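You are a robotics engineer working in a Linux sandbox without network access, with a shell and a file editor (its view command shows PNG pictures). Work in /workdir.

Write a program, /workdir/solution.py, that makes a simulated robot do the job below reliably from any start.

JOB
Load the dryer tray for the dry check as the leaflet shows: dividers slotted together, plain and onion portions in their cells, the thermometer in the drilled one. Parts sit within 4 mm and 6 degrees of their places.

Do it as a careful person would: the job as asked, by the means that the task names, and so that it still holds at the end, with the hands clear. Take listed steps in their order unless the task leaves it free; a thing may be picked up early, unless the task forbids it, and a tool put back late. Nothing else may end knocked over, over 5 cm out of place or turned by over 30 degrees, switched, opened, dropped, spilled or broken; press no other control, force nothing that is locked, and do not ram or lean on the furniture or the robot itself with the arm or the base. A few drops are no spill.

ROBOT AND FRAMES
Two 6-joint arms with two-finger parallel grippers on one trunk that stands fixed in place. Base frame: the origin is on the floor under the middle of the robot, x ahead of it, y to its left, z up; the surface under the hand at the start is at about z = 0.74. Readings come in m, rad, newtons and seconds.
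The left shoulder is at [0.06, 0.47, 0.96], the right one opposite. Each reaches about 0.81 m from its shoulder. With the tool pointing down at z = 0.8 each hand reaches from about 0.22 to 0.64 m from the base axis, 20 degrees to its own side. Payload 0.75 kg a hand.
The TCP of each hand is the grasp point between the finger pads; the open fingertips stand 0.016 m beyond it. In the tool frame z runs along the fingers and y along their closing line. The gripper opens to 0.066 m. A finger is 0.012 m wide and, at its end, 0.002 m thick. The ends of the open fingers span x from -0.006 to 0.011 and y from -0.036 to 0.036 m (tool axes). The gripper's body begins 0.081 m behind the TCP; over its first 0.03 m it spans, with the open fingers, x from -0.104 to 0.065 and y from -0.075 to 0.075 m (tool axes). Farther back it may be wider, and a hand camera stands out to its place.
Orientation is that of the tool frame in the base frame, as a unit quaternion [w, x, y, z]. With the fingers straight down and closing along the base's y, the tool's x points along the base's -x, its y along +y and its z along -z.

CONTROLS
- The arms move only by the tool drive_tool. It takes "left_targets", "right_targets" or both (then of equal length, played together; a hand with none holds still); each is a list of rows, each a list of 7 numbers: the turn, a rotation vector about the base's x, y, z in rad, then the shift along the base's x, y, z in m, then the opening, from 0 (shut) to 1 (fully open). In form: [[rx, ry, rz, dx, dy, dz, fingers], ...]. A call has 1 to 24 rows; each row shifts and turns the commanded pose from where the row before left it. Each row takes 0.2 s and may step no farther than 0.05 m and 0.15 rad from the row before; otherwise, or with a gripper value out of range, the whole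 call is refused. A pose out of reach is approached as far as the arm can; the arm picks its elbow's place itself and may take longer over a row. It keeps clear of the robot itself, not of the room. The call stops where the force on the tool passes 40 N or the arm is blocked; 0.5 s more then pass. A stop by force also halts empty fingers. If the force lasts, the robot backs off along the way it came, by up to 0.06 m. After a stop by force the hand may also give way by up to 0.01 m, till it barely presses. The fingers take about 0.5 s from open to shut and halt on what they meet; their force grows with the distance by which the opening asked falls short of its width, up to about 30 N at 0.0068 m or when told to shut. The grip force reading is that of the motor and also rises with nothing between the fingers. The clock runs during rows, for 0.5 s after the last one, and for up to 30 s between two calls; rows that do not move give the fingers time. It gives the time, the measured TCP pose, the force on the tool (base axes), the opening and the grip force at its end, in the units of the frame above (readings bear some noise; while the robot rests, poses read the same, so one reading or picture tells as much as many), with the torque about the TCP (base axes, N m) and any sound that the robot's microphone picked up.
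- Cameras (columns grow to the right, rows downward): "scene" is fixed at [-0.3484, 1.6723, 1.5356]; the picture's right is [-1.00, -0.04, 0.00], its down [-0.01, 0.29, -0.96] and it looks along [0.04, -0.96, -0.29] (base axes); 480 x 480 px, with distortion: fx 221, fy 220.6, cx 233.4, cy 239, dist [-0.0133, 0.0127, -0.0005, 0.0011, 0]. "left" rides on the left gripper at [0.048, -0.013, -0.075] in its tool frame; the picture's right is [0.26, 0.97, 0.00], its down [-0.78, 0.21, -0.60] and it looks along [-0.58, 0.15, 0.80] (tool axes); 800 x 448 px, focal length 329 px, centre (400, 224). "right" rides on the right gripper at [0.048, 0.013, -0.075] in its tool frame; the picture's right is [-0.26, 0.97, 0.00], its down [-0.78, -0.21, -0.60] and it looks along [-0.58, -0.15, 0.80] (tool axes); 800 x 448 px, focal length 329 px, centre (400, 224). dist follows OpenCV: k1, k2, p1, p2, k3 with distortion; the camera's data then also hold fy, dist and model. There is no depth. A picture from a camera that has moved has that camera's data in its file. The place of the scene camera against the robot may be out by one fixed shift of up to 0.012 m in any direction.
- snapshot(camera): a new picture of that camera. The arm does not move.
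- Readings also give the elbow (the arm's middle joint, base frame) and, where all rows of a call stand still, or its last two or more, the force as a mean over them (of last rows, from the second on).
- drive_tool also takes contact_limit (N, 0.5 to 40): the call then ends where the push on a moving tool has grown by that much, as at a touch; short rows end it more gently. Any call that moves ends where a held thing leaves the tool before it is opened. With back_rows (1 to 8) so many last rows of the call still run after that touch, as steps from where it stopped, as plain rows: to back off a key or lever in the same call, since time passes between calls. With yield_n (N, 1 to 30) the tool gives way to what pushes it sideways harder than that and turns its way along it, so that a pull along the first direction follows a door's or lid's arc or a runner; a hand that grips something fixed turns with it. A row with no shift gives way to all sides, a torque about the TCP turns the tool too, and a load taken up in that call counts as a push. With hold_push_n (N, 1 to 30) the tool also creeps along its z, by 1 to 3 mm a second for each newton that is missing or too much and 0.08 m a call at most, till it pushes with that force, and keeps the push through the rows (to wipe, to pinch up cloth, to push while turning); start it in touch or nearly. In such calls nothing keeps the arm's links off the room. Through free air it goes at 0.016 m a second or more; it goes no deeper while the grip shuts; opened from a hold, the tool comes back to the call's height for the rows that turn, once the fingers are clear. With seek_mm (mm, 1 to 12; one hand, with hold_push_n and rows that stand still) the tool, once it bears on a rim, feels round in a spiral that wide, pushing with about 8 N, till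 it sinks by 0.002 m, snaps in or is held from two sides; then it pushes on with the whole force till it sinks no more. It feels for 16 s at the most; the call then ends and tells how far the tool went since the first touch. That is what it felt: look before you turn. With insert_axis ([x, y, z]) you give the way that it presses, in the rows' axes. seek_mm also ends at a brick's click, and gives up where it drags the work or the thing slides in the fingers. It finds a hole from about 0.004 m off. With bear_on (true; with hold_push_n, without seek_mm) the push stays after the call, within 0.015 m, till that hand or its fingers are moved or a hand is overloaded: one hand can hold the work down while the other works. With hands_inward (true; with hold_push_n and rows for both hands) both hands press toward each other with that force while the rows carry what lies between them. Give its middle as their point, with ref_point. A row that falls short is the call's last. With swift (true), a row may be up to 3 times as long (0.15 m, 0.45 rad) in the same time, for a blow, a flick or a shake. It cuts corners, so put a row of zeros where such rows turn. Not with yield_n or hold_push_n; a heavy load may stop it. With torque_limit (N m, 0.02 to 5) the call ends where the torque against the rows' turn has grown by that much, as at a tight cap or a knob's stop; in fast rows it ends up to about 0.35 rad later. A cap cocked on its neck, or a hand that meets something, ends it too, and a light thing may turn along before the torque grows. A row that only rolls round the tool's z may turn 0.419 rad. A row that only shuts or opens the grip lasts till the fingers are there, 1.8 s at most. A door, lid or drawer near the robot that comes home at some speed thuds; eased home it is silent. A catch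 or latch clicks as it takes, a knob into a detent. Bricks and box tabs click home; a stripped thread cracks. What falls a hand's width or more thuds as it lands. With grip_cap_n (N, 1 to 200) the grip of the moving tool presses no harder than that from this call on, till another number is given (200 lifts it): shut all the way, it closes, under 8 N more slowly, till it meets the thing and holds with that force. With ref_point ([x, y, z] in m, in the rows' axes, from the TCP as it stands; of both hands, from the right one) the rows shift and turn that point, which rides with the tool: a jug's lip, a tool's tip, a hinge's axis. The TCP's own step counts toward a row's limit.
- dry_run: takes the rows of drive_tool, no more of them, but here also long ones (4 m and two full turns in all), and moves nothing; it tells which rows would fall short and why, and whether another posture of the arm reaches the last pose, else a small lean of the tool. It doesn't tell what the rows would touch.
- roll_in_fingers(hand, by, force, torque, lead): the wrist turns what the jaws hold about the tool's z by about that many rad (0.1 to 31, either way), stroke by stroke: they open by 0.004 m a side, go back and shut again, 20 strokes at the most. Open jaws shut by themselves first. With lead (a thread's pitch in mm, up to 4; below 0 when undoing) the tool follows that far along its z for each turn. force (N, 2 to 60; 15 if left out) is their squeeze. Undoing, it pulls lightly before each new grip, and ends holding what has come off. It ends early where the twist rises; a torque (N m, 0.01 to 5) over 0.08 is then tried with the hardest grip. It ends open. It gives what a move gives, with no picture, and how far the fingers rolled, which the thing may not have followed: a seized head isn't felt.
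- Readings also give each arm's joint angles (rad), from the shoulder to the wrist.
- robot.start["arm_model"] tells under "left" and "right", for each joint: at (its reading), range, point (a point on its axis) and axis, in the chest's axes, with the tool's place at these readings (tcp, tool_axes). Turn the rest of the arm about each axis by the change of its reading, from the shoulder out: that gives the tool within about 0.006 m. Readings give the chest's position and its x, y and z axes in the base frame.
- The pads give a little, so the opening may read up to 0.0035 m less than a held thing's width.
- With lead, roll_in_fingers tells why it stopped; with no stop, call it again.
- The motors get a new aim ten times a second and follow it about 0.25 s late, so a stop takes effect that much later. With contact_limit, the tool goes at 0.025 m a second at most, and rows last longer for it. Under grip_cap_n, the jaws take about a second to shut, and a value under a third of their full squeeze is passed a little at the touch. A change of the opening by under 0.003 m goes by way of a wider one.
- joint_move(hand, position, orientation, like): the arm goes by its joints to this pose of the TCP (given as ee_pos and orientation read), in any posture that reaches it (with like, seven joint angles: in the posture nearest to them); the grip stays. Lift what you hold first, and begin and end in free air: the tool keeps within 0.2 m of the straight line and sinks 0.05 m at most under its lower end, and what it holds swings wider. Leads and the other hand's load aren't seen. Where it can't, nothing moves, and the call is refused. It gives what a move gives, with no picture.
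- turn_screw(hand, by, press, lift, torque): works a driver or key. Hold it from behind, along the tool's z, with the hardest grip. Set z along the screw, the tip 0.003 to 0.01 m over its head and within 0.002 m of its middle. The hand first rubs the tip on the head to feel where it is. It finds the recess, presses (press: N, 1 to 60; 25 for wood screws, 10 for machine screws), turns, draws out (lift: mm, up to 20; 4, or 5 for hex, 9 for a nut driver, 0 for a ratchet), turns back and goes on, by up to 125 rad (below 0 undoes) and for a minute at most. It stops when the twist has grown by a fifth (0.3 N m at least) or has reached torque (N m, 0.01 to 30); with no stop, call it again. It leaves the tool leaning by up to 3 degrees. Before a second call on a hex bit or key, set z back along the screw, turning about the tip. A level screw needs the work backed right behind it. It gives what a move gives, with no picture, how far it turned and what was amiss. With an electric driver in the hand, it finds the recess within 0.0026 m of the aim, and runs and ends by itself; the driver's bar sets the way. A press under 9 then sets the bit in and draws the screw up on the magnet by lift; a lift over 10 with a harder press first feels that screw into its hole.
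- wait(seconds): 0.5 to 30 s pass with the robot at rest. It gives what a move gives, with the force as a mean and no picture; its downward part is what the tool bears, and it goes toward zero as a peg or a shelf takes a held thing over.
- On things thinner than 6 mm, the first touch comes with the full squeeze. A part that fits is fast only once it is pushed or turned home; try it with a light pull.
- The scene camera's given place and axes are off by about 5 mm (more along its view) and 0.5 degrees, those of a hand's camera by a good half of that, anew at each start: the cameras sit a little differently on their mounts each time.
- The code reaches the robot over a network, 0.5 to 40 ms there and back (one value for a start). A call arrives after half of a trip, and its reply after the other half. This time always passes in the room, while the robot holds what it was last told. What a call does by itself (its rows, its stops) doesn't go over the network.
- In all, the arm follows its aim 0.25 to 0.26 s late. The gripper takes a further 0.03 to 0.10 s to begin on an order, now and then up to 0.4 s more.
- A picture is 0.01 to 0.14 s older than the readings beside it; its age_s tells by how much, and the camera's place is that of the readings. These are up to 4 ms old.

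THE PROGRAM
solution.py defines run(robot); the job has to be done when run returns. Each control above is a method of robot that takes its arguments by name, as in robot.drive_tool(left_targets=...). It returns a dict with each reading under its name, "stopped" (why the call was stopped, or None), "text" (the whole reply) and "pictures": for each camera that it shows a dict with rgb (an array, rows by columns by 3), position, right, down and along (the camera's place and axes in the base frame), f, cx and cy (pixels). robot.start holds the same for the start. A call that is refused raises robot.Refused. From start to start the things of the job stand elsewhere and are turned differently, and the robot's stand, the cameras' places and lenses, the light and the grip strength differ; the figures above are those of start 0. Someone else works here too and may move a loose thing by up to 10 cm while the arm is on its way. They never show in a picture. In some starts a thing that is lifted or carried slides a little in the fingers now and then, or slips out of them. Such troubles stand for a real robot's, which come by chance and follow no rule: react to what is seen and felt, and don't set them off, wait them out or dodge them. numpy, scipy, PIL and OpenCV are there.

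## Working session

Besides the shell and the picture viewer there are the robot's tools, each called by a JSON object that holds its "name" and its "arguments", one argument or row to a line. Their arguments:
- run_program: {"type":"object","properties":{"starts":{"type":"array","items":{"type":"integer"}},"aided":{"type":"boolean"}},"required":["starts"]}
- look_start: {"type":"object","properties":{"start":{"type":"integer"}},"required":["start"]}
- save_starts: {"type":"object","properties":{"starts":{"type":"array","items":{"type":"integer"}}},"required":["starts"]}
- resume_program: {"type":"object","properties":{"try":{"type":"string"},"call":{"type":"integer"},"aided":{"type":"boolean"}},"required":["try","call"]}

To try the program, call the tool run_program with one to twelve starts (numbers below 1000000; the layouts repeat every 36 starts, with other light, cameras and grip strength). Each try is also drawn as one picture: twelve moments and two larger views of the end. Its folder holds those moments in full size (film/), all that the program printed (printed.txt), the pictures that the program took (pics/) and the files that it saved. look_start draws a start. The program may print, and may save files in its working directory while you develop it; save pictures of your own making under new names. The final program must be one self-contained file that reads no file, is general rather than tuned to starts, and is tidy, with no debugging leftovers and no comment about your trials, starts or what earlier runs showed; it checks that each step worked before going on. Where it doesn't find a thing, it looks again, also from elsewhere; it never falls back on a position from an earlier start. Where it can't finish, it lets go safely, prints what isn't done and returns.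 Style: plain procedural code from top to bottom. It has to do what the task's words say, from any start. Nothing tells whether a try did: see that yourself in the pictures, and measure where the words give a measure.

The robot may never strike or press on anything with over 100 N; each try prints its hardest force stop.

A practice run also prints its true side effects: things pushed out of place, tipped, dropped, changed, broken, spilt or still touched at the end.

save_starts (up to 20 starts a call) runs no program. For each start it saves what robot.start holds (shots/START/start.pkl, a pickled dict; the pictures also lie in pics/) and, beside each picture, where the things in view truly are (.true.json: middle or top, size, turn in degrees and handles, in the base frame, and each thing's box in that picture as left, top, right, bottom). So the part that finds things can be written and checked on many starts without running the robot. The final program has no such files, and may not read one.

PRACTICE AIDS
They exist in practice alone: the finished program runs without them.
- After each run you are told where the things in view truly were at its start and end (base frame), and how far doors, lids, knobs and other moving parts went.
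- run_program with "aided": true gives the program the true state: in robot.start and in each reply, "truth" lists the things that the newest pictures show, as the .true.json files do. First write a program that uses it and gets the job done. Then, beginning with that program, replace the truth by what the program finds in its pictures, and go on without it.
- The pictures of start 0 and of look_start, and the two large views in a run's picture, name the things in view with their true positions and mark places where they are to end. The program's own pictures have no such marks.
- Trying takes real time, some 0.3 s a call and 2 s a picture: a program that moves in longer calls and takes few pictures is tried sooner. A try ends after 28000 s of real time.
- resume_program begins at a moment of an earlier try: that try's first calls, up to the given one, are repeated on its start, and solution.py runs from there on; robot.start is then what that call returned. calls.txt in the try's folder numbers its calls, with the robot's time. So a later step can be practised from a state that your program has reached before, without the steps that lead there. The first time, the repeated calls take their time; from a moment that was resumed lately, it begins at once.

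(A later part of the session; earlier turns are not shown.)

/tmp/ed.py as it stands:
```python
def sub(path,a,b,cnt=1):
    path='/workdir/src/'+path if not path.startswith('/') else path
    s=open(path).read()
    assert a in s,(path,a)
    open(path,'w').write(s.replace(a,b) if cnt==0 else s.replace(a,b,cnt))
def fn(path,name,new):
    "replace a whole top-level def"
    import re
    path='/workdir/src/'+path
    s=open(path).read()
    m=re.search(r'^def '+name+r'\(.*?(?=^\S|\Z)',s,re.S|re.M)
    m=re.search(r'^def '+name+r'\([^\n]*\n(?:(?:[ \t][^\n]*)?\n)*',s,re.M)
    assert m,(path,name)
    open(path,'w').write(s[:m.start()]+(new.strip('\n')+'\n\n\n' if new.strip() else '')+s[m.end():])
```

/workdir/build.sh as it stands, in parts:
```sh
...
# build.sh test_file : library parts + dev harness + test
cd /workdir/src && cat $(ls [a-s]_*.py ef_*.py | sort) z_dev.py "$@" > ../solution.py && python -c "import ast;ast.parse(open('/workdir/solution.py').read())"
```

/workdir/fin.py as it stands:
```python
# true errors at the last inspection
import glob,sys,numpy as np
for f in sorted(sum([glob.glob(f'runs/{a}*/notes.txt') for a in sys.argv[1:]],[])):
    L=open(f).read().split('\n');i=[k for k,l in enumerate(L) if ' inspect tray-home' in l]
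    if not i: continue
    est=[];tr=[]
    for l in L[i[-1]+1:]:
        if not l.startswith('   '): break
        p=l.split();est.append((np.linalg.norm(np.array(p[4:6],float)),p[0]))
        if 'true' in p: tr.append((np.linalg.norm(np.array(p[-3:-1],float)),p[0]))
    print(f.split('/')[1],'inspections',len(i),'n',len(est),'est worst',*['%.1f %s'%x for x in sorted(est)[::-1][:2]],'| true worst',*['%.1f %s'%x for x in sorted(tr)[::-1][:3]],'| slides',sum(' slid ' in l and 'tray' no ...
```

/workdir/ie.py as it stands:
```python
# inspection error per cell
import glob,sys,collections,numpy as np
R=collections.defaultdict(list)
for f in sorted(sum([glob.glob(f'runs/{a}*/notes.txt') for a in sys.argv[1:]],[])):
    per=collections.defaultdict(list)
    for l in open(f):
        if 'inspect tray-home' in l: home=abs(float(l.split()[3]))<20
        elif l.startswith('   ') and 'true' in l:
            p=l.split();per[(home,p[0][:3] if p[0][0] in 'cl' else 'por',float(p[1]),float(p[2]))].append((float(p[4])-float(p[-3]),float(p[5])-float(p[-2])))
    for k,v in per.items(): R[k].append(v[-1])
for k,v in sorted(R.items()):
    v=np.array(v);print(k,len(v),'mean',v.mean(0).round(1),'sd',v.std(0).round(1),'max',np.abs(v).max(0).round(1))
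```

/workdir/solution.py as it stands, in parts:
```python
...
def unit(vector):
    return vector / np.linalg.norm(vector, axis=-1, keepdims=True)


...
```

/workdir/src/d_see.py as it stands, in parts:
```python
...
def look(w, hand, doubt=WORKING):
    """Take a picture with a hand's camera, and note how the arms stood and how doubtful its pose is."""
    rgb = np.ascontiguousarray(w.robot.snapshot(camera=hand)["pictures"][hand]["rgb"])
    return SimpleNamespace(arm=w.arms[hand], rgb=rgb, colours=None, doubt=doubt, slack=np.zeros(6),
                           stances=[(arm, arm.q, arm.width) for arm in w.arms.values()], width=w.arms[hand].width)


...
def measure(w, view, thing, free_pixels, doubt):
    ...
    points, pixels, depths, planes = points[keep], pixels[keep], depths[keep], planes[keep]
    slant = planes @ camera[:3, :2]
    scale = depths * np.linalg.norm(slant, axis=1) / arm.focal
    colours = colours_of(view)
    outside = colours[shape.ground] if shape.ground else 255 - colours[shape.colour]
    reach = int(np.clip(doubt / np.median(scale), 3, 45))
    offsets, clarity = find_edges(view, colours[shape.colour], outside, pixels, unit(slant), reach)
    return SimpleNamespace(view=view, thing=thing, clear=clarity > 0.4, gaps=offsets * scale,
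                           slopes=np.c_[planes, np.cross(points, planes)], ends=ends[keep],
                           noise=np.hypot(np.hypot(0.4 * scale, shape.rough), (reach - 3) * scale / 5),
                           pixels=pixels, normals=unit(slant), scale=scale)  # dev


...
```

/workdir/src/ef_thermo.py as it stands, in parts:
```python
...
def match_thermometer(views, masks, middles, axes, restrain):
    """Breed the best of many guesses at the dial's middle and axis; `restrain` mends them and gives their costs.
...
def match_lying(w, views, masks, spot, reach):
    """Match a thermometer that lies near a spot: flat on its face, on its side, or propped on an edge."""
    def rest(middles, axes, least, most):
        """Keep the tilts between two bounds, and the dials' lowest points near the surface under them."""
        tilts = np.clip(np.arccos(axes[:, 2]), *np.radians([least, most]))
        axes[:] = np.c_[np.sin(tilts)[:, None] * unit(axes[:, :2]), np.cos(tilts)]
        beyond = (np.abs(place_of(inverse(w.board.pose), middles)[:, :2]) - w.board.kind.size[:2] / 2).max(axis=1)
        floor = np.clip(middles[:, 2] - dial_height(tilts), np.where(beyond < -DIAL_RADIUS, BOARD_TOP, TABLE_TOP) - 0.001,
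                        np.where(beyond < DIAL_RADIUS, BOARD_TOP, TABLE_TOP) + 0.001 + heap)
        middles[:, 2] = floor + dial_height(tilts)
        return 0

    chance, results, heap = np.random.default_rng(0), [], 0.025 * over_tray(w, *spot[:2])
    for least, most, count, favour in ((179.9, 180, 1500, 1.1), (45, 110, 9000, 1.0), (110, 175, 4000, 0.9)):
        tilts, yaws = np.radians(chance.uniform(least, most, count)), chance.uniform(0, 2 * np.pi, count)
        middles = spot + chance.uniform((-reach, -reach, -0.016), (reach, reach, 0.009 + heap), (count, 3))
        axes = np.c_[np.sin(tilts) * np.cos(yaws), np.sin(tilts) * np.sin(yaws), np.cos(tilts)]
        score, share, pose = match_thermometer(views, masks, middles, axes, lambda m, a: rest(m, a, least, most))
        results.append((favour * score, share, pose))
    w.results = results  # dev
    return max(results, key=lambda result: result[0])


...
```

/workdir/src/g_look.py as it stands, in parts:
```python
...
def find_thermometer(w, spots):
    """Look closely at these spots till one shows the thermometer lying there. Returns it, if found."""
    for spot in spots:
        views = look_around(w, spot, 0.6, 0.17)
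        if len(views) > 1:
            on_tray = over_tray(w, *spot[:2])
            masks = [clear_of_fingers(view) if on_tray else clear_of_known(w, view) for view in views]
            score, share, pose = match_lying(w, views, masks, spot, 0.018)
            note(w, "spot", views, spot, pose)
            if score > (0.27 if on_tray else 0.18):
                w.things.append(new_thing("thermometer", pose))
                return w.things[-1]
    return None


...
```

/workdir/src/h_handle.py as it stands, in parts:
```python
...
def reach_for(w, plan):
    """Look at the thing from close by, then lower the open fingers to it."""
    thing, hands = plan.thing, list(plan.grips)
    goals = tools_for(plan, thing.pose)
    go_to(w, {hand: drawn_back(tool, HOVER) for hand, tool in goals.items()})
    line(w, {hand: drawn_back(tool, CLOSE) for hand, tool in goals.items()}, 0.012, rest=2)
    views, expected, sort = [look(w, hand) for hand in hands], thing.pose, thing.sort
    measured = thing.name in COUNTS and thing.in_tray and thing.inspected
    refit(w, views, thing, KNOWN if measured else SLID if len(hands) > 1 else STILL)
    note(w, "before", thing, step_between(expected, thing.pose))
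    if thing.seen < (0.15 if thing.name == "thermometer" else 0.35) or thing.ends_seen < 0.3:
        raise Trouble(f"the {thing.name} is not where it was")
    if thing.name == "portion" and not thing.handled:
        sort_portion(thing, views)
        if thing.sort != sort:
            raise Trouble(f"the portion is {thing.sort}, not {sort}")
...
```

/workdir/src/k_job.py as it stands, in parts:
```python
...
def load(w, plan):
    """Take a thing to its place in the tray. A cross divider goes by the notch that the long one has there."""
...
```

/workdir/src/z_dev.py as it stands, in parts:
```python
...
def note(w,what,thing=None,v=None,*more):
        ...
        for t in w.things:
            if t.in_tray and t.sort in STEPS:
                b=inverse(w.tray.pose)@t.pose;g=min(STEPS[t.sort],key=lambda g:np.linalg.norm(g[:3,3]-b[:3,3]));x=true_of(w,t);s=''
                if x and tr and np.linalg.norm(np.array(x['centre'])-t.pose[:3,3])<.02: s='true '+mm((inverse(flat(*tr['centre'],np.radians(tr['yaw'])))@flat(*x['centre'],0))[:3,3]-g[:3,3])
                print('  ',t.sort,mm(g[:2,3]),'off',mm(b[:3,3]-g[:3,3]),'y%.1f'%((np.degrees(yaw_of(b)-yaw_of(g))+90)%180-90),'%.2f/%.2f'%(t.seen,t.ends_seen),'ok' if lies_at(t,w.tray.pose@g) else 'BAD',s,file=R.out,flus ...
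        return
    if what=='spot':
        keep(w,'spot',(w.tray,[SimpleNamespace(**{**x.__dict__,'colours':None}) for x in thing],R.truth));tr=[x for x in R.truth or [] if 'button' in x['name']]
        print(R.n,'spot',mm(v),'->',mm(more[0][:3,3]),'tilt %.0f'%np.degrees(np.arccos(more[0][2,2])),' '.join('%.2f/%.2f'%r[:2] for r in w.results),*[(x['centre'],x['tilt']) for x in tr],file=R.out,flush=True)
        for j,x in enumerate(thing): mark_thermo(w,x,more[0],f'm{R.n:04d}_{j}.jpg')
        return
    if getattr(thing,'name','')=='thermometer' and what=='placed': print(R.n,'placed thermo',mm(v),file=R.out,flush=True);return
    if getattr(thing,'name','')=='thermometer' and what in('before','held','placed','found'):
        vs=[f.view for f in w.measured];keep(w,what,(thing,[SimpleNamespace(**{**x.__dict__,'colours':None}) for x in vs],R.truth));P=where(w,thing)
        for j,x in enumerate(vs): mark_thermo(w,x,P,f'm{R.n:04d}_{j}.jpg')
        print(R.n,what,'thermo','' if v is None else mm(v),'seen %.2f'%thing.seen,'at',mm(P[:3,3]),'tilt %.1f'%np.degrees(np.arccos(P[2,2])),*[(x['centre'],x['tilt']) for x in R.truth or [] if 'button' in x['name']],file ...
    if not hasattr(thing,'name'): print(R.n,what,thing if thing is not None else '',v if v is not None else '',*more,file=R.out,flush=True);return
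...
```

{"name": "run_program", "arguments": {
  "starts": [112,113,115,116,117,118,119,120,121,124,125,128],
  "aided": true
}}

```text
start 112: the program ran to its end; ended at 1111 s after 751 calls; force stops 0; side effects: none; picture: runs/050_start112/film.png
truly, at the start (base frame, m): dryer tray middle [0.579, 0.02, 0.758], turned -90.0 degrees; long divider middle [0.43, 0.02, 0.756], turned -90.0 degrees; cross divider middle [0.348, 0.135, 0.756], turned -90.0 degrees; cross divider middle [0.348, -0.095, 0.756], turned -90.0 degrees; cross divider middle [0.388, 0.135, 0.756], turned -90.0 degrees; cross divider middle [0.388, -0.095, 0.756], turned -90.0 degrees; plain beef portion middle [0.406, 0.335, 0.759], turned 4.0 degrees; plain beef portion middle [0.382, 0.517, 0.755], turned -53.0 degrees; plain beef portion middle [0.531, 0.335, 0.759], turned -2.0 degrees; plain beef portion middle [0.605, 0.485, 0.757], turned 44.0 degrees; onion beef portion middle [0.457, -0.487, 0.751], turned 28.0 degrees; onion beef portion middle [0.342, -0.447, 0.757], turned -96.0 degrees; onion beef portion middle [0.348, -0.254, 0.759], turned -13.0 degrees; onion beef portion middle [0.472, -0.316, 0.759], turned -54.0 degrees; onion beef portion middle [0.618, -0.489, 0.751], turned 20.0 degrees; drilled onion portion middle [0.626, -0.385, 0.759], turned -2.0 degrees
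truly, at the end (base frame, m): dryer tray middle [0.579, 0.019, 0.758], turned -90.0 degrees; long divider middle [0.577, 0.019, 0.759], turned -91.0 degrees; cross divider middle [0.579, 0.166, 0.759], turned 179.0 degrees; cross divider middle [0.576, -0.129, 0.759], turned 0.0 degrees; cross divider middle [0.578, 0.067, 0.759], turned 180.0 degrees; cross divider middle [0.577, -0.031, 0.759], turned 180.0 degrees; plain beef portion middle [0.626, 0.214, 0.762], turned -90.0 degrees; plain beef portion middle [0.533, 0.215, 0.762], turned -90.0 degrees; plain beef portion middle [0.535, 0.117, 0.762], turned -91.0 degrees; plain beef portion middle [0.628, 0.116, 0.762], turned -91.0 degrees; onion beef portion middle [0.625, -0.081, 0.762], turned 89.0 degrees; onion beef portion middle [0.625, -0.178, 0.762], turned -90.0 degrees; onion beef portion middle [0.532, -0.077, 0.762], turned -91.0 degrees; onion beef portion middle [0.534, 0.019, 0.762], turned 89.0 degrees; onion beef portion middle [0.627, 0.017, 0.762], turned 90.0 degrees; drilled onion portion middle [0.53, -0.178, 0.762], turned 90.0 degrees
The tray is loaded.
calls 751 pictures 224 real s 1410 cpu 59

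start 113: the program ran to its end; ended at 1221 s after 820 calls; force stops 0; side effects: none; picture: runs/050_start113/film.png
truly, at the start (base frame, m): dryer tray middle [0.529, 0.02, 0.758], turned -90.0 degrees; long divider middle [0.38, 0.02, 0.756], turned -90.0 degrees; cross divider middle [0.281, 0.155, 0.756], turned 92.0 degrees; cross divider middle [0.297, -0.095, 0.756], turned -90.0 degrees; cross divider middle [0.338, 0.135, 0.756], turned -90.0 degrees; cross divider middle [0.338, -0.095, 0.756], turned -90.0 degrees; plain beef portion middle [0.303, 0.317, 0.759], turned 98.0 degrees; plain beef portion middle [0.323, 0.453, 0.759], turned 17.0 degrees; plain beef portion middle [0.481, 0.335, 0.759], turned -2.0 degrees; plain beef portion middle [0.515, 0.504, 0.756], turned 64.0 degrees; onion beef portion middle [0.336, -0.295, 0.759], turned 3.0 degrees; onion beef portion middle [0.311, -0.412, 0.759], turned -138.0 degrees; onion beef portion middle [0.446, -0.372, 0.759], turned 7.0 degrees; onion beef portion middle [0.469, -0.468, 0.751], turned 171.0 degrees; onion beef portion middle [0.576, -0.295, 0.759], turned 3.0 degrees; drilled onion portion middle [0.576, -0.385, 0.759], turned -2.0 degrees
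truly, at the end (base frame, m): dryer tray middle [0.528, 0.02, 0.758], turned -90.0 degrees; long divider middle [0.529, 0.02, 0.759], turned -89.0 degrees; cross divider middle [0.527, 0.167, 0.759], turned 0.0 degrees; cross divider middle [0.531, -0.127, 0.759], turned 0.0 degrees; cross divider middle [0.529, -0.028, 0.759], turned -180.0 degrees; cross divider middle [0.528, 0.07, 0.759], turned 1.0 degrees; plain beef portion middle [0.575, 0.216, 0.762], turned 90.0 degrees; plain beef portion middle [0.482, 0.216, 0.762], turned 90.0 degrees; plain beef portion middle [0.482, 0.119, 0.762], turned -90.0 degrees; plain beef portion middle [0.575, 0.119, 0.762], turned -89.0 degrees; onion beef portion middle [0.481, -0.077, 0.762], turned -90.0 degrees; onion beef portion middle [0.577, -0.175, 0.762], turned -90.0 degrees; onion beef portion middle [0.482, 0.02, 0.762], turned 90.0 degrees; onion beef portion middle [0.577, -0.077, 0.762], turned 90.0 degrees; onion beef portion middle [0.575, 0.021, 0.762], turned 90.0 degrees; drilled onion portion middle [0.48, -0.179, 0.762], turned 91.0 degrees
Trouble: the portion is not where it was
The tray is loaded.
calls 820 pictures 271 real s 1492 cpu 69

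start 115: the program ran to its end; ended at 1042 s after 709 calls; force stops 0; side effects: none; picture: runs/050_start115/film.png
truly, at the start (base frame, m): dryer tray middle [0.579, 0.07, 0.758], turned -90.0 degrees; long divider middle [0.431, 0.07, 0.756], turned -90.0 degrees; cross divider middle [0.348, 0.185, 0.756], turned -90.0 degrees; cross divider middle [0.348, -0.045, 0.756], turned -90.0 degrees; cross divider middle [0.388, 0.185, 0.756], turned -90.0 degrees; cross divider middle [0.388, -0.045, 0.756], turned -90.0 degrees; plain beef portion middle [0.428, 0.415, 0.759], turned -108.0 degrees; plain beef portion middle [0.409, 0.54, 0.757], turned 75.0 degrees; plain beef portion middle [0.549, 0.429, 0.759], turned 84.0 degrees; plain beef portion middle [0.535, 0.557, 0.755], turned -153.0 degrees; onion beef portion middle [0.553, -0.419, 0.751], turned 177.0 degrees; onion beef portion middle [0.372, -0.268, 0.759], turned 147.0 degrees; onion beef portion middle [0.506, -0.245, 0.759], turned -5.0 degrees; onion beef portion middle [0.445, -0.411, 0.756], turned 93.0 degrees; onion beef portion middle [0.626, -0.245, 0.759], turned 3.0 degrees; drilled onion portion middle [0.626, -0.335, 0.759], turned -2.0 degrees
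truly, at the end (base frame, m): dryer tray middle [0.579, 0.07, 0.758], turned -90.0 degrees; long divider middle [0.58, 0.071, 0.759], turned -89.0 degrees; cross divider middle [0.578, 0.219, 0.759], turned -179.0 degrees; cross divider middle [0.581, -0.078, 0.759], turned -180.0 degrees; cross divider middle [0.581, 0.021, 0.759], turned 0.0 degrees; cross divider middle [0.58, 0.12, 0.759], turned 1.0 degrees; plain beef portion middle [0.626, 0.267, 0.762], turned -90.0 degrees; plain beef portion middle [0.533, 0.267, 0.762], turned 90.0 degrees; plain beef portion middle [0.626, 0.169, 0.762], turned 90.0 degrees; plain beef portion middle [0.532, 0.168, 0.762], turned 90.0 degrees; onion beef portion middle [0.626, -0.027, 0.762], turned -90.0 degrees; onion beef portion middle [0.624, -0.125, 0.762], turned -91.0 degrees; onion beef portion middle [0.533, 0.07, 0.762], turned 90.0 degrees; onion beef portion middle [0.533, -0.028, 0.762], turned 89.0 degrees; onion beef portion middle [0.625, 0.071, 0.762], turned 89.0 degrees; drilled onion portion middle [0.532, -0.128, 0.762], turned -90.0 degrees
Trouble: the cross is not where it was
The tray is loaded.
calls 709 pictures 223 real s 1329 cpu 60

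start 116: the program ran to its end; ended at 1282 s after 872 calls; force stops 0; side effects: none; picture: runs/050_start116/film.png
truly, at the start (base frame, m): dryer tray middle [0.529, 0.02, 0.758], turned -90.0 degrees; long divider middle [0.381, 0.02, 0.756], turned -90.0 degrees; cross divider middle [0.298, 0.135, 0.756], turned -90.0 degrees; cross divider middle [0.329, 0.171, 0.756], turned 92.0 degrees; cross divider middle [0.338, -0.095, 0.756], turned -90.0 degrees; plain beef portion middle [0.357, 0.531, 0.751], turned -19.0 degrees; plain beef portion middle [0.322, 0.405, 0.759], turned 15.0 degrees; plain beef portion middle [0.447, 0.389, 0.759], turned 27.0 degrees; plain beef portion middle [0.5, 0.495, 0.756], turned -15.0 degrees; onion beef portion middle [0.303, -0.25, 0.759], turned 0.0 degrees; onion beef portion middle [0.335, -0.434, 0.758], turned -172.0 degrees; onion beef portion middle [0.456, -0.295, 0.759], turned -5.0 degrees; onion beef portion middle [0.456, -0.385, 0.759], turned 2.0 degrees; onion beef portion middle [0.597, -0.407, 0.759], turned -75.0 degrees; drilled onion portion middle [0.484, -0.512, 0.751], turned 152.0 degrees; green board middle [0.453, 0.02, 0.744], turned -90.0 degrees
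truly, at the end (base frame, m): dryer tray middle [0.529, 0.021, 0.758], turned -90.0 degrees; long divider middle [0.529, 0.022, 0.759], turned -90.0 degrees; cross divider middle [0.528, 0.169, 0.759], turned -180.0 degrees; cross divider middle [0.529, -0.126, 0.759], turned 0.0 degrees; cross divider middle [0.528, 0.071, 0.759], turned 1.0 degrees; cross divider middle [0.529, -0.028, 0.759], turned -180.0 degrees; plain beef portion middle [0.574, 0.217, 0.762], turned -90.0 degrees; plain beef portion middle [0.481, 0.217, 0.762], turned 90.0 degrees; plain beef portion middle [0.482, 0.119, 0.762], turned 91.0 degrees; plain beef portion middle [0.576, 0.121, 0.762], turned -89.0 degrees; onion beef portion middle [0.577, 0.022, 0.762], turned -90.0 degrees; onion beef portion middle [0.577, -0.177, 0.762], turned -90.0 degrees; onion beef portion middle [0.578, -0.077, 0.762], turned 90.0 degrees; onion beef portion middle [0.484, -0.077, 0.762], turned 91.0 degrees; onion beef portion middle [0.482, 0.021, 0.762], turned -90.0 degrees; drilled onion portion middle [0.483, -0.175, 0.762], turned -89.0 degrees
The tray is loaded.
calls 872 pictures 312 real s 1631 cpu 86

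start 117: the program ran to its end; ended at 1632 s after 1095 calls; force stops 0; side effects: none; picture: runs/050_start117/film.png
truly, at the start (base frame, m): dryer tray middle [0.528, 0.12, 0.758], turned -90.0 degrees; long divider middle [0.38, 0.12, 0.756], turned -90.0 degrees; cross divider middle [0.297, 0.235, 0.756], turned -90.0 degrees; cross divider middle [0.287, 0.037, 0.756], turned -99.0 degrees; cross divider middle [0.337, 0.235, 0.756], turned -90.0 degrees; cross divider middle [0.337, 0.005, 0.756], turned -90.0 degrees; plain beef portion middle [0.306, 0.422, 0.759], turned -99.0 degrees; plain beef portion middle [0.359, 0.615, 0.755], turned 47.0 degrees; plain beef portion middle [0.462, 0.441, 0.759], turned -169.0 degrees; onion beef portion middle [0.336, -0.195, 0.759], turned 3.0 degrees; onion beef portion middle [0.301, -0.32, 0.759], turned -99.0 degrees; onion beef portion middle [0.46, -0.371, 0.751], turned -171.0 degrees; onion beef portion middle [0.446, -0.255, 0.759], turned -82.0 degrees; onion beef portion middle [0.604, -0.194, 0.759], turned -7.0 degrees; drilled onion portion middle [0.582, -0.339, 0.757], turned 12.0 degrees; button thermometer middle [0.291, 0.551, 0.768], turned 34.0 degrees
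truly, at the end (base frame, m): dryer tray middle [0.528, 0.121, 0.758], turned -90.0 degrees; long divider middle [0.527, 0.121, 0.759], turned -90.0 degrees; cross divider middle [0.528, 0.269, 0.759], turned -180.0 degrees; cross divider middle [0.527, -0.026, 0.759], turned 180.0 degrees; cross divider middle [0.528, 0.17, 0.759], turned -180.0 degrees; cross divider middle [0.526, 0.072, 0.759], turned 0.0 degrees; plain beef portion middle [0.481, 0.318, 0.762], turned -90.0 degrees; plain beef portion middle [0.576, 0.318, 0.762], turned 90.0 degrees; plain beef portion middle [0.482, 0.22, 0.762], turned -90.0 degrees; plain beef portion middle [0.576, 0.219, 0.762], turned 90.0 degrees; onion beef portion middle [0.574, 0.023, 0.762], turned -90.0 degrees; onion beef portion middle [0.574, -0.075, 0.762], turned -90.0 degrees; onion beef portion middle [0.482, 0.023, 0.762], turned -90.0 degrees; onion beef portion middle [0.576, 0.119, 0.762], turned -90.0 degrees; onion beef portion middle [0.48, 0.119, 0.762], turned 90.0 degrees; drilled onion portion middle [0.48, -0.076, 0.762], turned -90.0 degrees
The tray is loaded.
calls 1095 pictures 422 real s 1853 cpu 96

start 118: the program ran to its end; ended at 998 s after 651 calls; force stops 0; side effects: none; picture: runs/050_start118/film.png
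truly, at the start (base frame, m): dryer tray middle [0.536, 0.024, 0.758], turned -90.0 degrees; long divider middle [0.388, 0.024, 0.756], turned -90.0 degrees; cross divider middle [0.305, 0.138, 0.756], turned -90.0 degrees; cross divider middle [0.305, -0.092, 0.756], turned -90.0 degrees; cross divider middle [0.345, 0.139, 0.756], turned -90.0 degrees; cross divider middle [0.345, -0.091, 0.756], turned -90.0 degrees; plain beef portion middle [0.377, 0.366, 0.759], turned -79.0 degrees; plain beef portion middle [0.316, 0.493, 0.756], turned 152.0 degrees; plain beef portion middle [0.49, 0.375, 0.759], turned 170.0 degrees; plain beef portion middle [0.541, 0.489, 0.757], turned -148.0 degrees; onion beef portion middle [0.344, -0.291, 0.759], turned 3.0 degrees; onion beef portion middle [0.337, -0.425, 0.759], turned 169.0 degrees; onion beef portion middle [0.464, -0.291, 0.759], turned -5.0 degrees; onion beef portion middle [0.563, -0.468, 0.751], turned 167.0 degrees; onion beef portion middle [0.584, -0.291, 0.759], turned 3.0 degrees; drilled onion portion middle [0.584, -0.381, 0.759], turned -2.0 degrees
truly, at the end (base frame, m): dryer tray middle [0.536, 0.025, 0.758], turned -90.0 degrees; long divider middle [0.536, 0.025, 0.759], turned -89.0 degrees; cross divider middle [0.534, 0.172, 0.759], turned -179.0 degrees; cross divider middle [0.538, -0.122, 0.759], turned -1.0 degrees; cross divider middle [0.536, 0.074, 0.759], turned 2.0 degrees; cross divider middle [0.536, -0.024, 0.759], turned -179.0 degrees; plain beef portion middle [0.582, 0.22, 0.762], turned -89.0 degrees; plain beef portion middle [0.49, 0.221, 0.762], turned 91.0 degrees; plain beef portion middle [0.489, 0.122, 0.762], turned 91.0 degrees; plain beef portion middle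 [0.581, 0.123, 0.762], turned 91.0 degrees; onion beef portion middle [0.491, -0.072, 0.762], turned -90.0 degrees; onion beef portion middle [0.584, -0.17, 0.762], turned -90.0 degrees; onion beef portion middle [0.583, -0.071, 0.762], turned 91.0 degrees; onion beef portion middle [0.489, 0.024, 0.762], turned -89.0 degrees; onion beef portion middle [0.582, 0.026, 0.762], turned 90.0 degrees; drilled onion portion middle [0.491, -0.171, 0.762], turned 91.0 degrees
The tray is loaded.
calls 651 pictures 205 real s 1236 cpu 56

start 119: the program ran to its end; ended at 1529 s after 1011 calls; force stops 0; side effects: none; picture: runs/050_start119/film.png
truly, at the start (base frame, m): dryer tray middle [0.578, -0.03, 0.758], turned -90.0 degrees; long divider middle [0.43, -0.03, 0.756], turned -90.0 degrees; cross divider middle [0.329, 0.051, 0.756], turned 97.0 degrees; cross divider middle [0.347, -0.145, 0.756], turned -90.0 degrees; cross divider middle [0.387, 0.085, 0.756], turned -90.0 degrees; cross divider middle [0.387, -0.145, 0.756], turned -90.0 degrees; plain beef portion middle [0.395, 0.294, 0.759], turned -163.0 degrees; plain beef portion middle [0.478, 0.507, 0.751], turned 179.0 degrees; plain beef portion middle [0.725, 0.317, 0.755], turned -114.0 degrees; plain beef portion middle [0.465, 0.383, 0.759], turned 177.0 degrees; onion beef portion middle [0.453, -0.434, 0.759], turned 17.0 degrees; onion beef portion middle [0.433, -0.545, 0.751], turned 4.0 degrees; onion beef portion middle [0.506, -0.345, 0.759], turned -5.0 degrees; onion beef portion middle [0.557, -0.55, 0.751], turned 40.0 degrees; onion beef portion middle [0.608, -0.386, 0.759], turned -93.0 degrees; drilled onion portion middle [0.339, -0.363, 0.759],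 turned -105.0 degrees
truly, at the end (base frame, m): dryer tray middle [0.578, -0.03, 0.758], turned -90.0 degrees; long divider middle [0.579, -0.031, 0.759], turned -90.0 degrees; cross divider middle [0.579, 0.019, 0.759], turned -180.0 degrees; cross divider middle [0.578, 0.117, 0.759], turned 1.0 degrees; cross divider middle [0.578, -0.08, 0.759], turned -180.0 degrees; cross divider middle [0.579, -0.178, 0.759], turned 0.0 degrees; plain beef portion middle [0.626, 0.167, 0.762], turned -90.0 degrees; plain beef portion middle [0.625, 0.07, 0.762], turned 91.0 degrees; plain beef portion middle [0.531, 0.168, 0.762], turned 90.0 degrees; plain beef portion middle [0.531, 0.067, 0.762], turned -89.0 degrees; onion beef portion middle [0.531, -0.128, 0.762], turned 90.0 degrees; onion beef portion middle [0.626, -0.226, 0.762], turned 90.0 degrees; onion beef portion middle [0.625, -0.127, 0.762], turned -90.0 degrees; onion beef portion middle [0.531, -0.03, 0.762], turned 90.0 degrees; onion beef portion middle [0.624, -0.029, 0.762], turned -90.0 degrees; drilled onion portion middle [0.532, -0.229, 0.762], turned -90.0 degrees
The tray is loaded.
calls 1011 pictures 361 real s 1797 cpu 86

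start 120: the program ran to its end; ended at 1423 s after 976 calls; force stops 0; side effects: none; picture: runs/050_start120/film.png
truly, at the start (base frame, m): dryer tray middle [0.578, 0.07, 0.758], turned -90.0 degrees; long divider middle [0.43, 0.07, 0.756], turned -90.0 degrees; cross divider middle [0.347, 0.185, 0.756], turned -90.0 degrees; cross divider middle [0.348, -0.045, 0.756], turned -90.0 degrees; cross divider middle [0.387, 0.185, 0.756], turned -90.0 degrees; cross divider middle [0.388, -0.045, 0.756], turned -90.0 degrees; plain beef portion middle [0.346, 0.356, 0.759], turned 50.0 degrees; plain beef portion middle [0.392, 0.544, 0.756], turned 164.0 degrees; plain beef portion middle [0.53, 0.385, 0.759], turned -2.0 degrees; plain beef portion middle [0.553, 0.519, 0.759], turned 28.0 degrees; onion beef portion middle [0.334, -0.239, 0.759], turned 102.0 degrees; onion beef portion middle [0.362, -0.388, 0.758], turned 81.0 degrees; onion beef portion middle [0.506, -0.245, 0.759], turned -5.0 degrees; onion beef portion middle [0.52, -0.403, 0.756], turned 89.0 degrees; onion beef portion middle [0.626, -0.245, 0.759], turned 3.0 degrees; drilled onion portion middle [0.61, -0.368, 0.759], turned -176.0 degrees
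truly, at the end (base frame, m): dryer tray middle [0.578, 0.069, 0.758], turned -90.0 degrees; long divider middle [0.579, 0.071, 0.759], turned -90.0 degrees; cross divider middle [0.579, 0.219, 0.759], turned 180.0 degrees; cross divider middle [0.578, -0.077, 0.759], turned 179.0 degrees; cross divider middle [0.579, 0.021, 0.759], turned 0.0 degrees; cross divider middle [0.579, 0.12, 0.759], turned 1.0 degrees; plain beef portion middle [0.532, 0.267, 0.762], turned 90.0 degrees; plain beef portion middle [0.626, 0.266, 0.762], turned 90.0 degrees; plain beef portion middle [0.532, 0.168, 0.762], turned -90.0 degrees; plain beef portion middle [0.624, 0.169, 0.762], turned -90.0 degrees; onion beef portion middle [0.625, -0.127, 0.762], turned -91.0 degrees; onion beef portion middle [0.53, -0.029, 0.762], turned 90.0 degrees; onion beef portion middle [0.624, -0.029, 0.762], turned 90.0 degrees; onion beef portion middle [0.625, 0.068, 0.762], turned 90.0 degrees; onion beef portion middle [0.532, 0.069, 0.762], turned 89.0 degrees; drilled onion portion middle [0.53, -0.129, 0.762], turned 91.0 degrees
The tray is loaded.
calls 976 pictures 314 real s 1668 cpu 77

start 121: the program ran to its end; ended at 1604 s after 1100 calls; force stops 0; side effects: none; picture: runs/050_start121/film.png
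truly, at the start (base frame, m): dryer tray middle [0.529, 0.07, 0.758], turned -90.0 degrees; long divider middle [0.381, 0.07, 0.756], turned -90.0 degrees; cross divider middle [0.298, 0.185, 0.756], turned -90.0 degrees; cross divider middle [0.298, -0.045, 0.756], turned -90.0 degrees; cross divider middle [0.338, 0.185, 0.756], turned -90.0 degrees; cross divider middle [0.338, -0.045, 0.756], turned -90.0 degrees; plain beef portion middle [0.356, 0.385, 0.759], turned 4.0 degrees; plain beef portion middle [0.307, 0.482, 0.759], turned -6.0 degrees; plain beef portion middle [0.489, 0.419, 0.759], turned 40.0 degrees; plain beef portion middle [0.516, 0.565, 0.755], turned -65.0 degrees; onion beef portion middle [0.293, -0.221, 0.759], turned 90.0 degrees; onion beef portion middle [0.306, -0.356, 0.759], turned -104.0 degrees; onion beef portion middle [0.438, -0.271, 0.759], turned 101.0 degrees; onion beef portion middle [0.426, -0.401, 0.756], turned -89.0 degrees; onion beef portion middle [0.547, -0.458, 0.751], turned -22.0 degrees; drilled onion portion middle [0.58, -0.281, 0.759], turned 18.0 degrees
truly, at the end (base frame, m): dryer tray middle [0.529, 0.07, 0.758], turned -90.0 degrees; long divider middle [0.53, 0.071, 0.759], turned -89.0 degrees; cross divider middle [0.528, 0.219, 0.759], turned -179.0 degrees; cross divider middle [0.531, -0.077, 0.759], turned -180.0 degrees; cross divider middle [0.53, 0.12, 0.759], turned -179.0 degrees; cross divider middle [0.531, 0.023, 0.759], turned 1.0 degrees; plain beef portion middle [0.577, 0.268, 0.762], turned 90.0 degrees; plain beef portion middle [0.484, 0.268, 0.762], turned 90.0 degrees; plain beef portion middle [0.482, 0.168, 0.762], turned 90.0 degrees; plain beef portion middle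 [0.576, 0.169, 0.762], turned -89.0 degrees; onion beef portion middle [0.576, -0.125, 0.762], turned 90.0 degrees; onion beef portion middle [0.482, -0.028, 0.762], turned -90.0 degrees; onion beef portion middle [0.575, 0.072, 0.762], turned 90.0 degrees; onion beef portion middle [0.576, -0.026, 0.762], turned -90.0 degrees; onion beef portion middle [0.483, 0.07, 0.762], turned 90.0 degrees; drilled onion portion middle [0.481, -0.125, 0.762], turned -91.0 degrees
The tray is loaded.
calls 1100 pictures 398 real s 1858 cpu 89

start 124: the program ran to its end; ended at 1306 s after 872 calls; force stops 0; side effects: none; picture: runs/050_start124/film.png
truly, at the start (base frame, m): dryer tray middle [0.528, 0.07, 0.758], turned -90.0 degrees; long divider middle [0.38, 0.07, 0.756], turned -90.0 degrees; cross divider middle [0.297, 0.185, 0.756], turned -90.0 degrees; cross divider middle [0.282, -0.024, 0.756], turned 93.0 degrees; cross divider middle [0.337, 0.185, 0.756], turned -90.0 degrees; cross divider middle [0.338, -0.045, 0.756], turned -90.0 degrees; plain beef portion middle [0.341, 0.384, 0.759], turned -176.0 degrees; plain beef portion middle [0.289, 0.537, 0.757], turned 95.0 degrees; plain beef portion middle [0.616, 0.519, 0.759], turned 143.0 degrees; plain beef portion middle [0.505, 0.442, 0.759], turned -110.0 degrees; onion beef portion middle [0.307, -0.231, 0.759], turned -89.0 degrees; onion beef portion middle [0.307, -0.353, 0.759], turned 27.0 degrees; onion beef portion middle [0.456, -0.245, 0.759], turned -5.0 degrees; onion beef portion middle [0.456, -0.335, 0.759], turned 2.0 degrees; onion beef portion middle [0.556, -0.282, 0.759], turned 90.0 degrees; drilled onion portion middle [0.573, -0.406, 0.756],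 turned 55.0 degrees
truly, at the end (base frame, m): dryer tray middle [0.528, 0.07, 0.758], turned -90.0 degrees; long divider middle [0.527, 0.071, 0.759], turned -90.0 degrees; cross divider middle [0.528, 0.219, 0.759], turned -179.0 degrees; cross divider middle [0.527, -0.077, 0.759], turned 0.0 degrees; cross divider middle [0.528, 0.119, 0.759], turned -179.0 degrees; cross divider middle [0.527, 0.021, 0.759], turned 1.0 degrees; plain beef portion middle [0.576, 0.267, 0.762], turned -90.0 degrees; plain beef portion middle [0.48, 0.268, 0.762], turned 90.0 degrees; plain beef portion middle [0.574, 0.167, 0.762], turned 90.0 degrees; plain beef portion middle [0.482, 0.169, 0.762], turned -90.0 degrees; onion beef portion middle [0.575, -0.126, 0.762], turned -90.0 degrees; onion beef portion middle [0.481, -0.028, 0.762], turned 89.0 degrees; onion beef portion middle [0.481, 0.07, 0.762], turned 90.0 degrees; onion beef portion middle [0.575, -0.028, 0.762], turned 89.0 degrees; onion beef portion middle [0.575, 0.069, 0.762], turned 90.0 degrees; drilled onion portion middle [0.478, -0.126, 0.762], turned 89.0 degrees
Trouble: the cross is not where it was
The tray is loaded.
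calls 872 pictures 276 real s 1516 cpu 70

start 125: the program ran to its end; ended at 1118 s after 802 calls; force stops 0; side effects: none; picture: runs/050_start125/film.png
truly, at the start (base frame, m): dryer tray middle [0.528, 0.027, 0.758], turned -90.0 degrees; long divider middle [0.38, 0.027, 0.756], turned -90.0 degrees; cross divider middle [0.298, 0.143, 0.756], turned -90.0 degrees; cross divider middle [0.297, -0.087, 0.756], turned -90.0 degrees; cross divider middle [0.338, 0.143, 0.756], turned -90.0 degrees; cross divider middle [0.337, -0.087, 0.756], turned -90.0 degrees; plain beef portion middle [0.462, 0.41, 0.759], turned -74.0 degrees; plain beef portion middle [0.357, 0.432, 0.759], turned -3.0 degrees; plain beef portion middle [0.672, 0.38, 0.756], turned -6.0 degrees; plain beef portion middle [0.444, 0.544, 0.751], turned -35.0 degrees; onion beef portion middle [0.334, -0.287, 0.759], turned 3.0 degrees; onion beef portion middle [0.454, -0.288, 0.759], turned -5.0 degrees; onion beef portion middle [0.541, -0.373, 0.759], turned -9.0 degrees; onion beef portion middle [0.39, -0.378, 0.759], turned -20.0 degrees; drilled onion portion middle [0.399, -0.482, 0.751], turned -175.0 degrees; button thermometer middle [0.59, 0.347, 0.757], turned -53.0 degrees
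truly, at the end (base frame, m): dryer tray middle [0.529, 0.029, 0.758], turned -89.0 degrees; long divider middle [0.529, 0.028, 0.759], turned -90.0 degrees; cross divider middle [0.527, 0.176, 0.759], turned -180.0 degrees; cross divider middle [0.529, -0.119, 0.759], turned -180.0 degrees; cross divider middle [0.529, 0.077, 0.759], turned 1.0 degrees; cross divider middle [0.529, -0.021, 0.759], turned -180.0 degrees; plain beef portion middle [0.481, 0.126, 0.762], turned -89.0 degrees; plain beef portion middle [0.482, 0.223, 0.762], turned 90.0 degrees; plain beef portion middle [0.576, 0.128, 0.762], turned -89.0 degrees; plain beef portion middle [0.576, 0.224, 0.762], turned -90.0 degrees; onion beef portion middle [0.578, -0.166, 0.762], turned -89.0 degrees; onion beef portion middle [0.577, 0.028, 0.762], turned 90.0 degrees; onion beef portion middle [0.578, -0.069, 0.762], turned 89.0 degrees; onion beef portion middle [0.483, 0.028, 0.762], turned 90.0 degrees; onion beef portion middle [0.484, -0.071, 0.762], turned -90.0 degrees; drilled onion portion middle [0.483, -0.166, 0.762], turned -89.0 degrees
The tray is loaded.
calls 802 pictures 250 real s 1374 cpu 64

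start 128: the program ran to its end; ended at 1690 s after 1146 calls; force stops 0; side effects: none; picture: runs/050_start128/film.png
truly, at the start (base frame, m): dryer tray middle [0.536, 0.028, 0.758], turned -91.0 degrees; long divider middle [0.388, 0.03, 0.756], turned -91.0 degrees; cross divider middle [0.306, 0.146, 0.756], turned -91.0 degrees; cross divider middle [0.303, -0.084, 0.756], turned -91.0 degrees; cross divider middle [0.346, 0.146, 0.756], turned -91.0 degrees; cross divider middle [0.343, -0.084, 0.756], turned -91.0 degrees; plain beef portion middle [0.367, 0.345, 0.759], turned 3.0 degrees; plain beef portion middle [0.339, 0.451, 0.759], turned -97.0 degrees; plain beef portion middle [0.495, 0.361, 0.759], turned -10.0 degrees; plain beef portion middle [0.584, 0.5, 0.756], turned 134.0 degrees; onion beef portion middle [0.338, -0.284, 0.759], turned 2.0 degrees; onion beef portion middle [0.354, -0.486, 0.751], turned 88.0 degrees; onion beef portion middle [0.597, -0.49, 0.751], turned -129.0 degrees; onion beef portion middle [0.452, -0.507, 0.751], turned -68.0 degrees; onion beef portion middle [0.578, -0.288, 0.759], turned 2.0 degrees; drilled onion portion middle [0.454, -0.311, 0.759], turned -108.0 degrees
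truly, at the end (base frame, m): dryer tray middle [0.535, 0.027, 0.758], turned -91.0 degrees; long divider middle [0.535, 0.029, 0.759], turned -91.0 degrees; cross divider middle [0.537, 0.176, 0.759], turned 179.0 degrees; cross divider middle [0.533, -0.119, 0.759], turned 179.0 degrees; cross divider middle [0.534, -0.021, 0.759], turned 179.0 degrees; cross divider middle [0.536, 0.079, 0.759], turned 1.0 degrees; plain beef portion middle [0.586, 0.222, 0.762], turned -90.0 degrees; plain beef portion middle [0.492, 0.223, 0.762], turned -91.0 degrees; plain beef portion middle [0.49, 0.127, 0.762], turned -91.0 degrees; plain beef portion middle [0.584, 0.126, 0.762], turned 90.0 degrees; onion beef portion middle [0.58, -0.169, 0.762], turned -91.0 degrees; onion beef portion middle [0.488, -0.069, 0.762], turned 89.0 degrees; onion beef portion middle [0.583, 0.027, 0.762], turned -90.0 degrees; onion beef portion middle [0.581, -0.07, 0.762], turned 89.0 degrees; onion beef portion middle [0.488, 0.028, 0.762], turned 89.0 degrees; drilled onion portion middle [0.488, -0.169, 0.762], turned -91.0 degrees
The tray is loaded.
calls 1146 pictures 425 real s 2023 cpu 95
```

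```bash
cd /workdir; python fin.py 050; python ie.py 050 | grep "True, 'por'"; python - <<'E'
import pickle,glob,numpy as np
for d in sorted(glob.glob('runs/050*')):
    L=pickle.load(open(d+'/log.pkl','rb'));last={}
    for i,(n,kw,r) in enumerate(L):
        for x in r.get('truth') or []:
            if 'button' in x['name'] or 'drilled' in x['name']: last[x['name'][:4]]=(i,x['centre'],x['tilt'])
    n=open(d+'/notes.txt').read()
    print(d[-3:],len(L),last,'seatings',n.count('placed thermo'))
E
```

```text
050_start112 inspections 4 n 15 est worst 2.4 plain 2.3 plain | true worst 3.0 cross 2.8 plain 2.6 plain | slides 1 |  0.1 -1.1 0.2 0.0 0.0 -0.5 0.60
050_start113 inspections 6 n 15 est worst 2.8 drilled 2.3 onion | true worst 3.1 cross 2.8 onion 2.6 onion | slides 1 |  -0.5 -0.1 0.5 -0.0 0.0 0.1 0.59
050_start115 inspections 4 n 15 est worst 2.1 cross 2.1 cross | true worst 2.5 onion 2.0 cross 2.0 cross | slides 0 |  0.4 0.2 0.3 0.0 -0.0 -0.1 0.60
050_start116 inspections 7 n 15 est worst 2.1 plain 1.9 onion | true worst 2.2 onion 2.0 plain 1.8 onion | slides 2 |  0.3 1.0 0.3 -0.0 -0.0 0.2 0.59
050_start117 inspections 12 n 15 est worst 2.1 onion 1.7 onion | true worst 2.3 onion 2.3 onion 2.0 cross | slides 5 |  -0.7 0.7 0.6 0.0 -0.0 -0.1 0.59
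050_start118 inspections 4 n 15 est worst 2.8 onion 2.5 onion | true worst 2.4 onion 2.3 onion 2.2 onion | slides 2 |  -0.0 0.7 0.2 -0.0 0.0 0.3 0.59
050_start119 inspections 9 n 15 est worst 2.3 onion 1.8 plain | true worst 2.3 drilled 1.6 plain 1.4 onion | slides 1 |  -0.9 -0.0 0.4 -0.0 -0.0 0.1 0.59
050_start120 inspections 7 n 15 est worst 2.1 cross 1.9 cross | true worst 2.6 cross 2.2 long 2.1 cross | slides 4 |  -0.9 -0.8 0.3 0.0 -0.0 -0.1 0.61
050_start121 inspections 11 n 15 est worst 2.0 onion 2.0 onion | true worst 3.0 cross 2.4 onion 2.2 plain | slides 4 |  0.5 0.3 0.5 -0.0 -0.0 -0.0 0.58
050_start124 inspections 6 n 15 est worst 2.5 drilled 1.6 onion | true worst 3.3 drilled 1.7 plain 1.6 plain | slides 5 |  -0.7 -0.2 0.2 0.0 0.0 -0.2 0.59
050_start125 inspections 5 n 15 est worst 2.5 drilled 2.2 plain | true worst 4.4 plain 3.8 plain 3.7 drilled | slides 2 |  0.7 2.0 0.2 -0.0 -0.0 0.8 0.57
050_start128 inspections 12 n 15 est worst 2.5 onion 2.1 cross | true worst 3.2 drilled 2.8 cross 2.4 onion | slides 5 |  -0.5 -0.6 0.3 -0.0 -0.0 0.1 0.58
(True, 'por', -196.8, -46.8) 12 mean [-0.1  0.2] sd [0.5 0.8] max [0.9 1.4]
(True, 'por', -196.8, 46.8) 12 mean [ 0.1 -0.1] sd [0.6 1. ] max [1.3 2. ]
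(True, 'por', -98.4, -46.8) 12 mean [0.2 0. ] sd [0.6 0.5] max [1.3 1. ]
(True, 'por', -98.4, 46.8) 12 mean [-0.  0.] sd [0.6 0.5] max [1.2 1.3]
(True, 'por', 0.0, -46.8) 12 mean [-0.   0.4] sd [0.4 0.4] max [0.7 1.1]
(True, 'por', 0.0, 46.8) 12 mean [ 0.1 -0.1] sd [0.5 0.3] max [1.4 0.8]
(True, 'por', 98.4, -46.8) 12 mean [-0.   0.4] sd [0.5 0.8] max [1.  1.3]
(True, 'por', 98.4, 46.8) 12 mean [-0.2 -0. ] sd [0.4 0.6] max [0.9 1.9]
(True, 'por', 196.8, -46.8) 12 mean [0.2 0.2] sd [0.5 1.1] max [0.8 2.5]
(True, 'por', 196.8, 46.8) 12 mean [-0.1  0.4] sd [0.4 1. ] max [0.8 1.9]
112 752 {'dril': (751, [0.53, -0.178, 0.762], 0), 'butt': (739, [0.532, -0.178, 0.775], 5)} seatings 1
113 821 {'dril': (820, [0.48, -0.179, 0.762], 0), 'butt': (778, [0.48, -0.177, 0.775], 4)} seatings 3
115 710 {'dril': (709, [0.532, -0.128, 0.762], 0), 'butt': (694, [0.533, -0.128, 0.775], 3)} seatings 2
116 873 {'dril': (872, [0.483, -0.175, 0.762], 0), 'butt': (854, [0.485, -0.175, 0.775], 5)} seatings 3
117 1096 {'dril': (1095, [0.48, -0.076, 0.762], 0), 'butt': (1080, [0.479, -0.075, 0.775], 4)} seatings 5
118 652 {'dril': (651, [0.491, -0.171, 0.762], 0), 'butt': (608, [0.491, -0.172, 0.775], 3)} seatings 1
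119 1012 {'dril': (1011, [0.532, -0.229, 0.762], 0), 'butt': (999, [0.531, -0.23, 0.775], 3)} seatings 6
120 977 {'dril': (976, [0.53, -0.129, 0.762], 0), 'butt': (961, [0.529, -0.13, 0.775], 2)} seatings 4
121 1101 {'dril': (1100, [0.481, -0.125, 0.762], 0), 'butt': (1085, [0.482, -0.126, 0.775], 5)} seatings 5
124 873 {'dril': (872, [0.478, -0.126, 0.762], 0), 'butt': (857, [0.477, -0.127, 0.775], 2)} seatings 2
125 803 {'dril': (802, [0.483, -0.166, 0.762], 0), 'butt': (759, [0.484, -0.167, 0.775], 5)} seatings 1
128 1147 {'dril': (1146, [0.488, -0.169, 0.762], 0), 'butt': (1103, [0.489, -0.17, 0.775], 2)} seatings 5
```

```bash
cd /workdir && PYTHONPATH=. python - <<'E'
from ed import *
sub('d_see.py','''                           slopes=np.c_[planes, np.cross(points, planes)], ends=ends[keep],
                           noise=np.hypot(np.hypot(0.4 * scale, shape.rough), (reach - 3) * scale / 5),
                           pixels=pixels, normals=unit(slant), scale=scale)  # dev''','''                           slopes=np.c_[planes, np.cross(points, planes)], ends=ends[keep],
                           pixels=pixels, normals=unit(slant), scale=scale,  # dev
                           noise=np.hypot(np.hypot(0.4 * scale, shape.rough), (reach - 3) * scale / 5))''')
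sub('g_look.py','score, share, pose = match_lying','score, pose = match_lying')
sub('ef_thermo.py','''        score, share, pose = match_thermometer(views, masks, middles, axes, lambda m, a: rest(m, a, least, most))
        results.append((favour * score, share, pose))''','''        score, _, pose = match_thermometer(views, masks, middles, axes, lambda m, a: rest(m, a, least, most))
        results.append((favour * score, pose))''')
sub('z_dev.py',"'%.2f/%.2f'%r[:2]","'%.2f'%r[0]")
sub('h_handle.py','''    views, expected, sort = [look(w, hand) for hand in hands], thing.pose, thing.sort
''','''    views, sort = [look(w, hand) for hand in hands], thing.sort
    expected = thing.pose  # dev
''')
E
cat > final.py <<'E'
import glob,re,ast,sys
files=sorted(glob.glob('src/[a-s]_*.py')+glob.glob('src/ef_*.py'))
L=[l for f in files for l in open(f) if not l.rstrip().endswith('# dev') and not l.lstrip().startswith('note(')]
s=re.sub(r'\n{4,}','\n\n\n',''.join(L)).rstrip()+'\n'
ast.parse(s);open(sys.argv[1] if len(sys.argv)>1 else 'solution.py','w').write(s)
E
python final.py /tmp/clean.py; python lint.py /tmp/clean.py; wc /tmp/clean.py; awk 'length>120 {print FILENAME":"FNR": "$0}' src/[a-s]_*.py src/ef_*.py | grep -v "note("; grep -n "^# ---" /tmp/clean.py
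```

```text
unused w in by_turns
unused arm in rows_for
unused fingers in rows_for
unused first in drive
unused starts in line
unused height in raised
unused foot in divider_blocks
unused front in finger_outline
unused tip in finger_outline
unused root in finger_outline
unused unseen in fit
unused doubt in fit
unused colour in colour_plan
unused x in find_all
unused y in find_all
unused blur in match_thermometer
unused width in finger_points
unused x in pokes
unused y in pokes
unused around in plan_move
unused choices in plan_move
unused goal in margin
unused target in viewpoint
unused heading in viewpoint
unused tilt in viewpoint
unused distance in viewpoint
unused sight in viewpoint
unused x in survey
unused y in survey
unused z in survey
unused yaw in survey
unused lean in survey
unused tilt in look_around
unused distance in look_around
unused outward in look_around
unused w in missing
unused thing in forget
unused pose in tools_for
unused thing in take_hold
unused spot in lambda
unused globals ['run']
  2114  13339 105697 /tmp/clean.py
src/b_arm.py:195:         path = np.clip(np.unwrap([arm.q, *path], axis=0)[1:], JOINT_LOW - 0.1, JOINT_HIGH + [0.1, 0.01, 0.1, 0.1, 0.1, 0.1])
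src/c_things.py:42:     "stand": kind((0.044, 0.044, 0.026), [], "dark", solids=[block(0.04, 0.04, 0.006, z=-0.01), block(0.019, 0.019, 0.026)]),
src/d_see.py:222:     things = [thing for thing, _ in loose if thing is not unseen] + [thing for thing in fixed if thing.name != "thermometer"]
src/e_find.py:40:         _, score, _, spot = cv2.minMaxLoc(core / float(inner.prod()) - (whole - core) / float(outer.prod() - inner.prod()))
src/f_plan.py:6: OPENINGS = {"portion": FULL_OPENING, "cross": 0.02, "long": 0.016, "tray": 0.02, "stem": 0.018, "dial": 0.046, "side": 0}
src/f_plan.py:101:     "portion": pinches([(x, 0, z, 5000 * x**2 + 200 * (z + 0.006)) for x in both_ways((0, 0.008, 0.016, 0.026, 0.033, 0.039))
src/f_plan.py:103:     "cross": pinches([(x, 0, z, 1200 * x**2 + 450 * (z + 0.004)) for x in both_ways((0.017, 0.023, 0.03, 0.04, 0.05, 0.06))
src/f_plan.py:130:     costs = costs + 20 * np.maximum(0.12 - margins, 0) + 5 * np.maximum(STRETCHED_ELBOW - 0.07 - q[..., 2].min(axis=0), 0)
src/f_plan.py:158:     elif thing.name in TWO_HANDED or np.linalg.norm(goal[:3, 3] - start[:3, 3]) < 0.02 and abs(goal[:3, 0] @ start[:3, 0]) > 0.8:
src/f_plan.py:172:     return place_of(pose, list(itertools.product(np.linspace(-0.5, 0.5, 9), (-0.5, 0, 0.5), (-0.5, 0))) * thing.kind.size)
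src/f_plan.py:190:             grip = push and plan_move(w, thing, resting(w, thing.name, *end[:2, 3], yaw_of(end)), None, (limit - cost) / 2)
src/h_handle.py:82:     plan.grips = {hand: squared(inverse(thing.pose) @ tool_pose(w.arms[hand]), grip) for hand, grip in plan.grips.items()}
src/k_job.py:221:     """Whether the thermometer is fully down and leans little, going by its axis and by its dial's place over the hole."""
src/k_job.py:229:     thing.pose = nudged(plan.end, np.r_[thing.pose[:3, 3] - plan.end[:3, 3], np.cross(plan.end[:3, 2], thing.pose[:3, 2])])
src/m_run.py:56:     return undone + ["the tray not back in its place"] * bool(tray_astray(w)) + ["the thermometer not seen standing in its hole"]
src/ef_thermo.py:96:     _, thing.seen, pose = match_thermometer(views, [clear_of_fingers(view) for view in views], middle + guesses[:, :3] @ inward.T,
src/ef_thermo.py:115:         floor = np.clip(middles[:, 2] - dial_height(tilts), np.where(beyond < -DIAL_RADIUS, BOARD_TOP, TABLE_TOP) - 0.001,
17:# ------------------------------------------------------------------ geometry
74:# ------------------------------------------------------------------ the arms
320:# ------------------------------------------------------------------ the things
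426:# ------------------------------------------------------------------ pictures
516:# ------------------------------------------------------------------ fitting outlines to pictures
688:# ------------------------------------------------------------------ finding things
816:# ------------------------------------------------------------------ finding the thermometer
992:# ------------------------------------------------------------------ choosing grips and viewpoints
1261:# ------------------------------------------------------------------ keeping track of things
1464:# ------------------------------------------------------------------ picking and placing
1769:# ------------------------------------------------------------------ loading the tray
2035:# ------------------------------------------------------------------ the job
```

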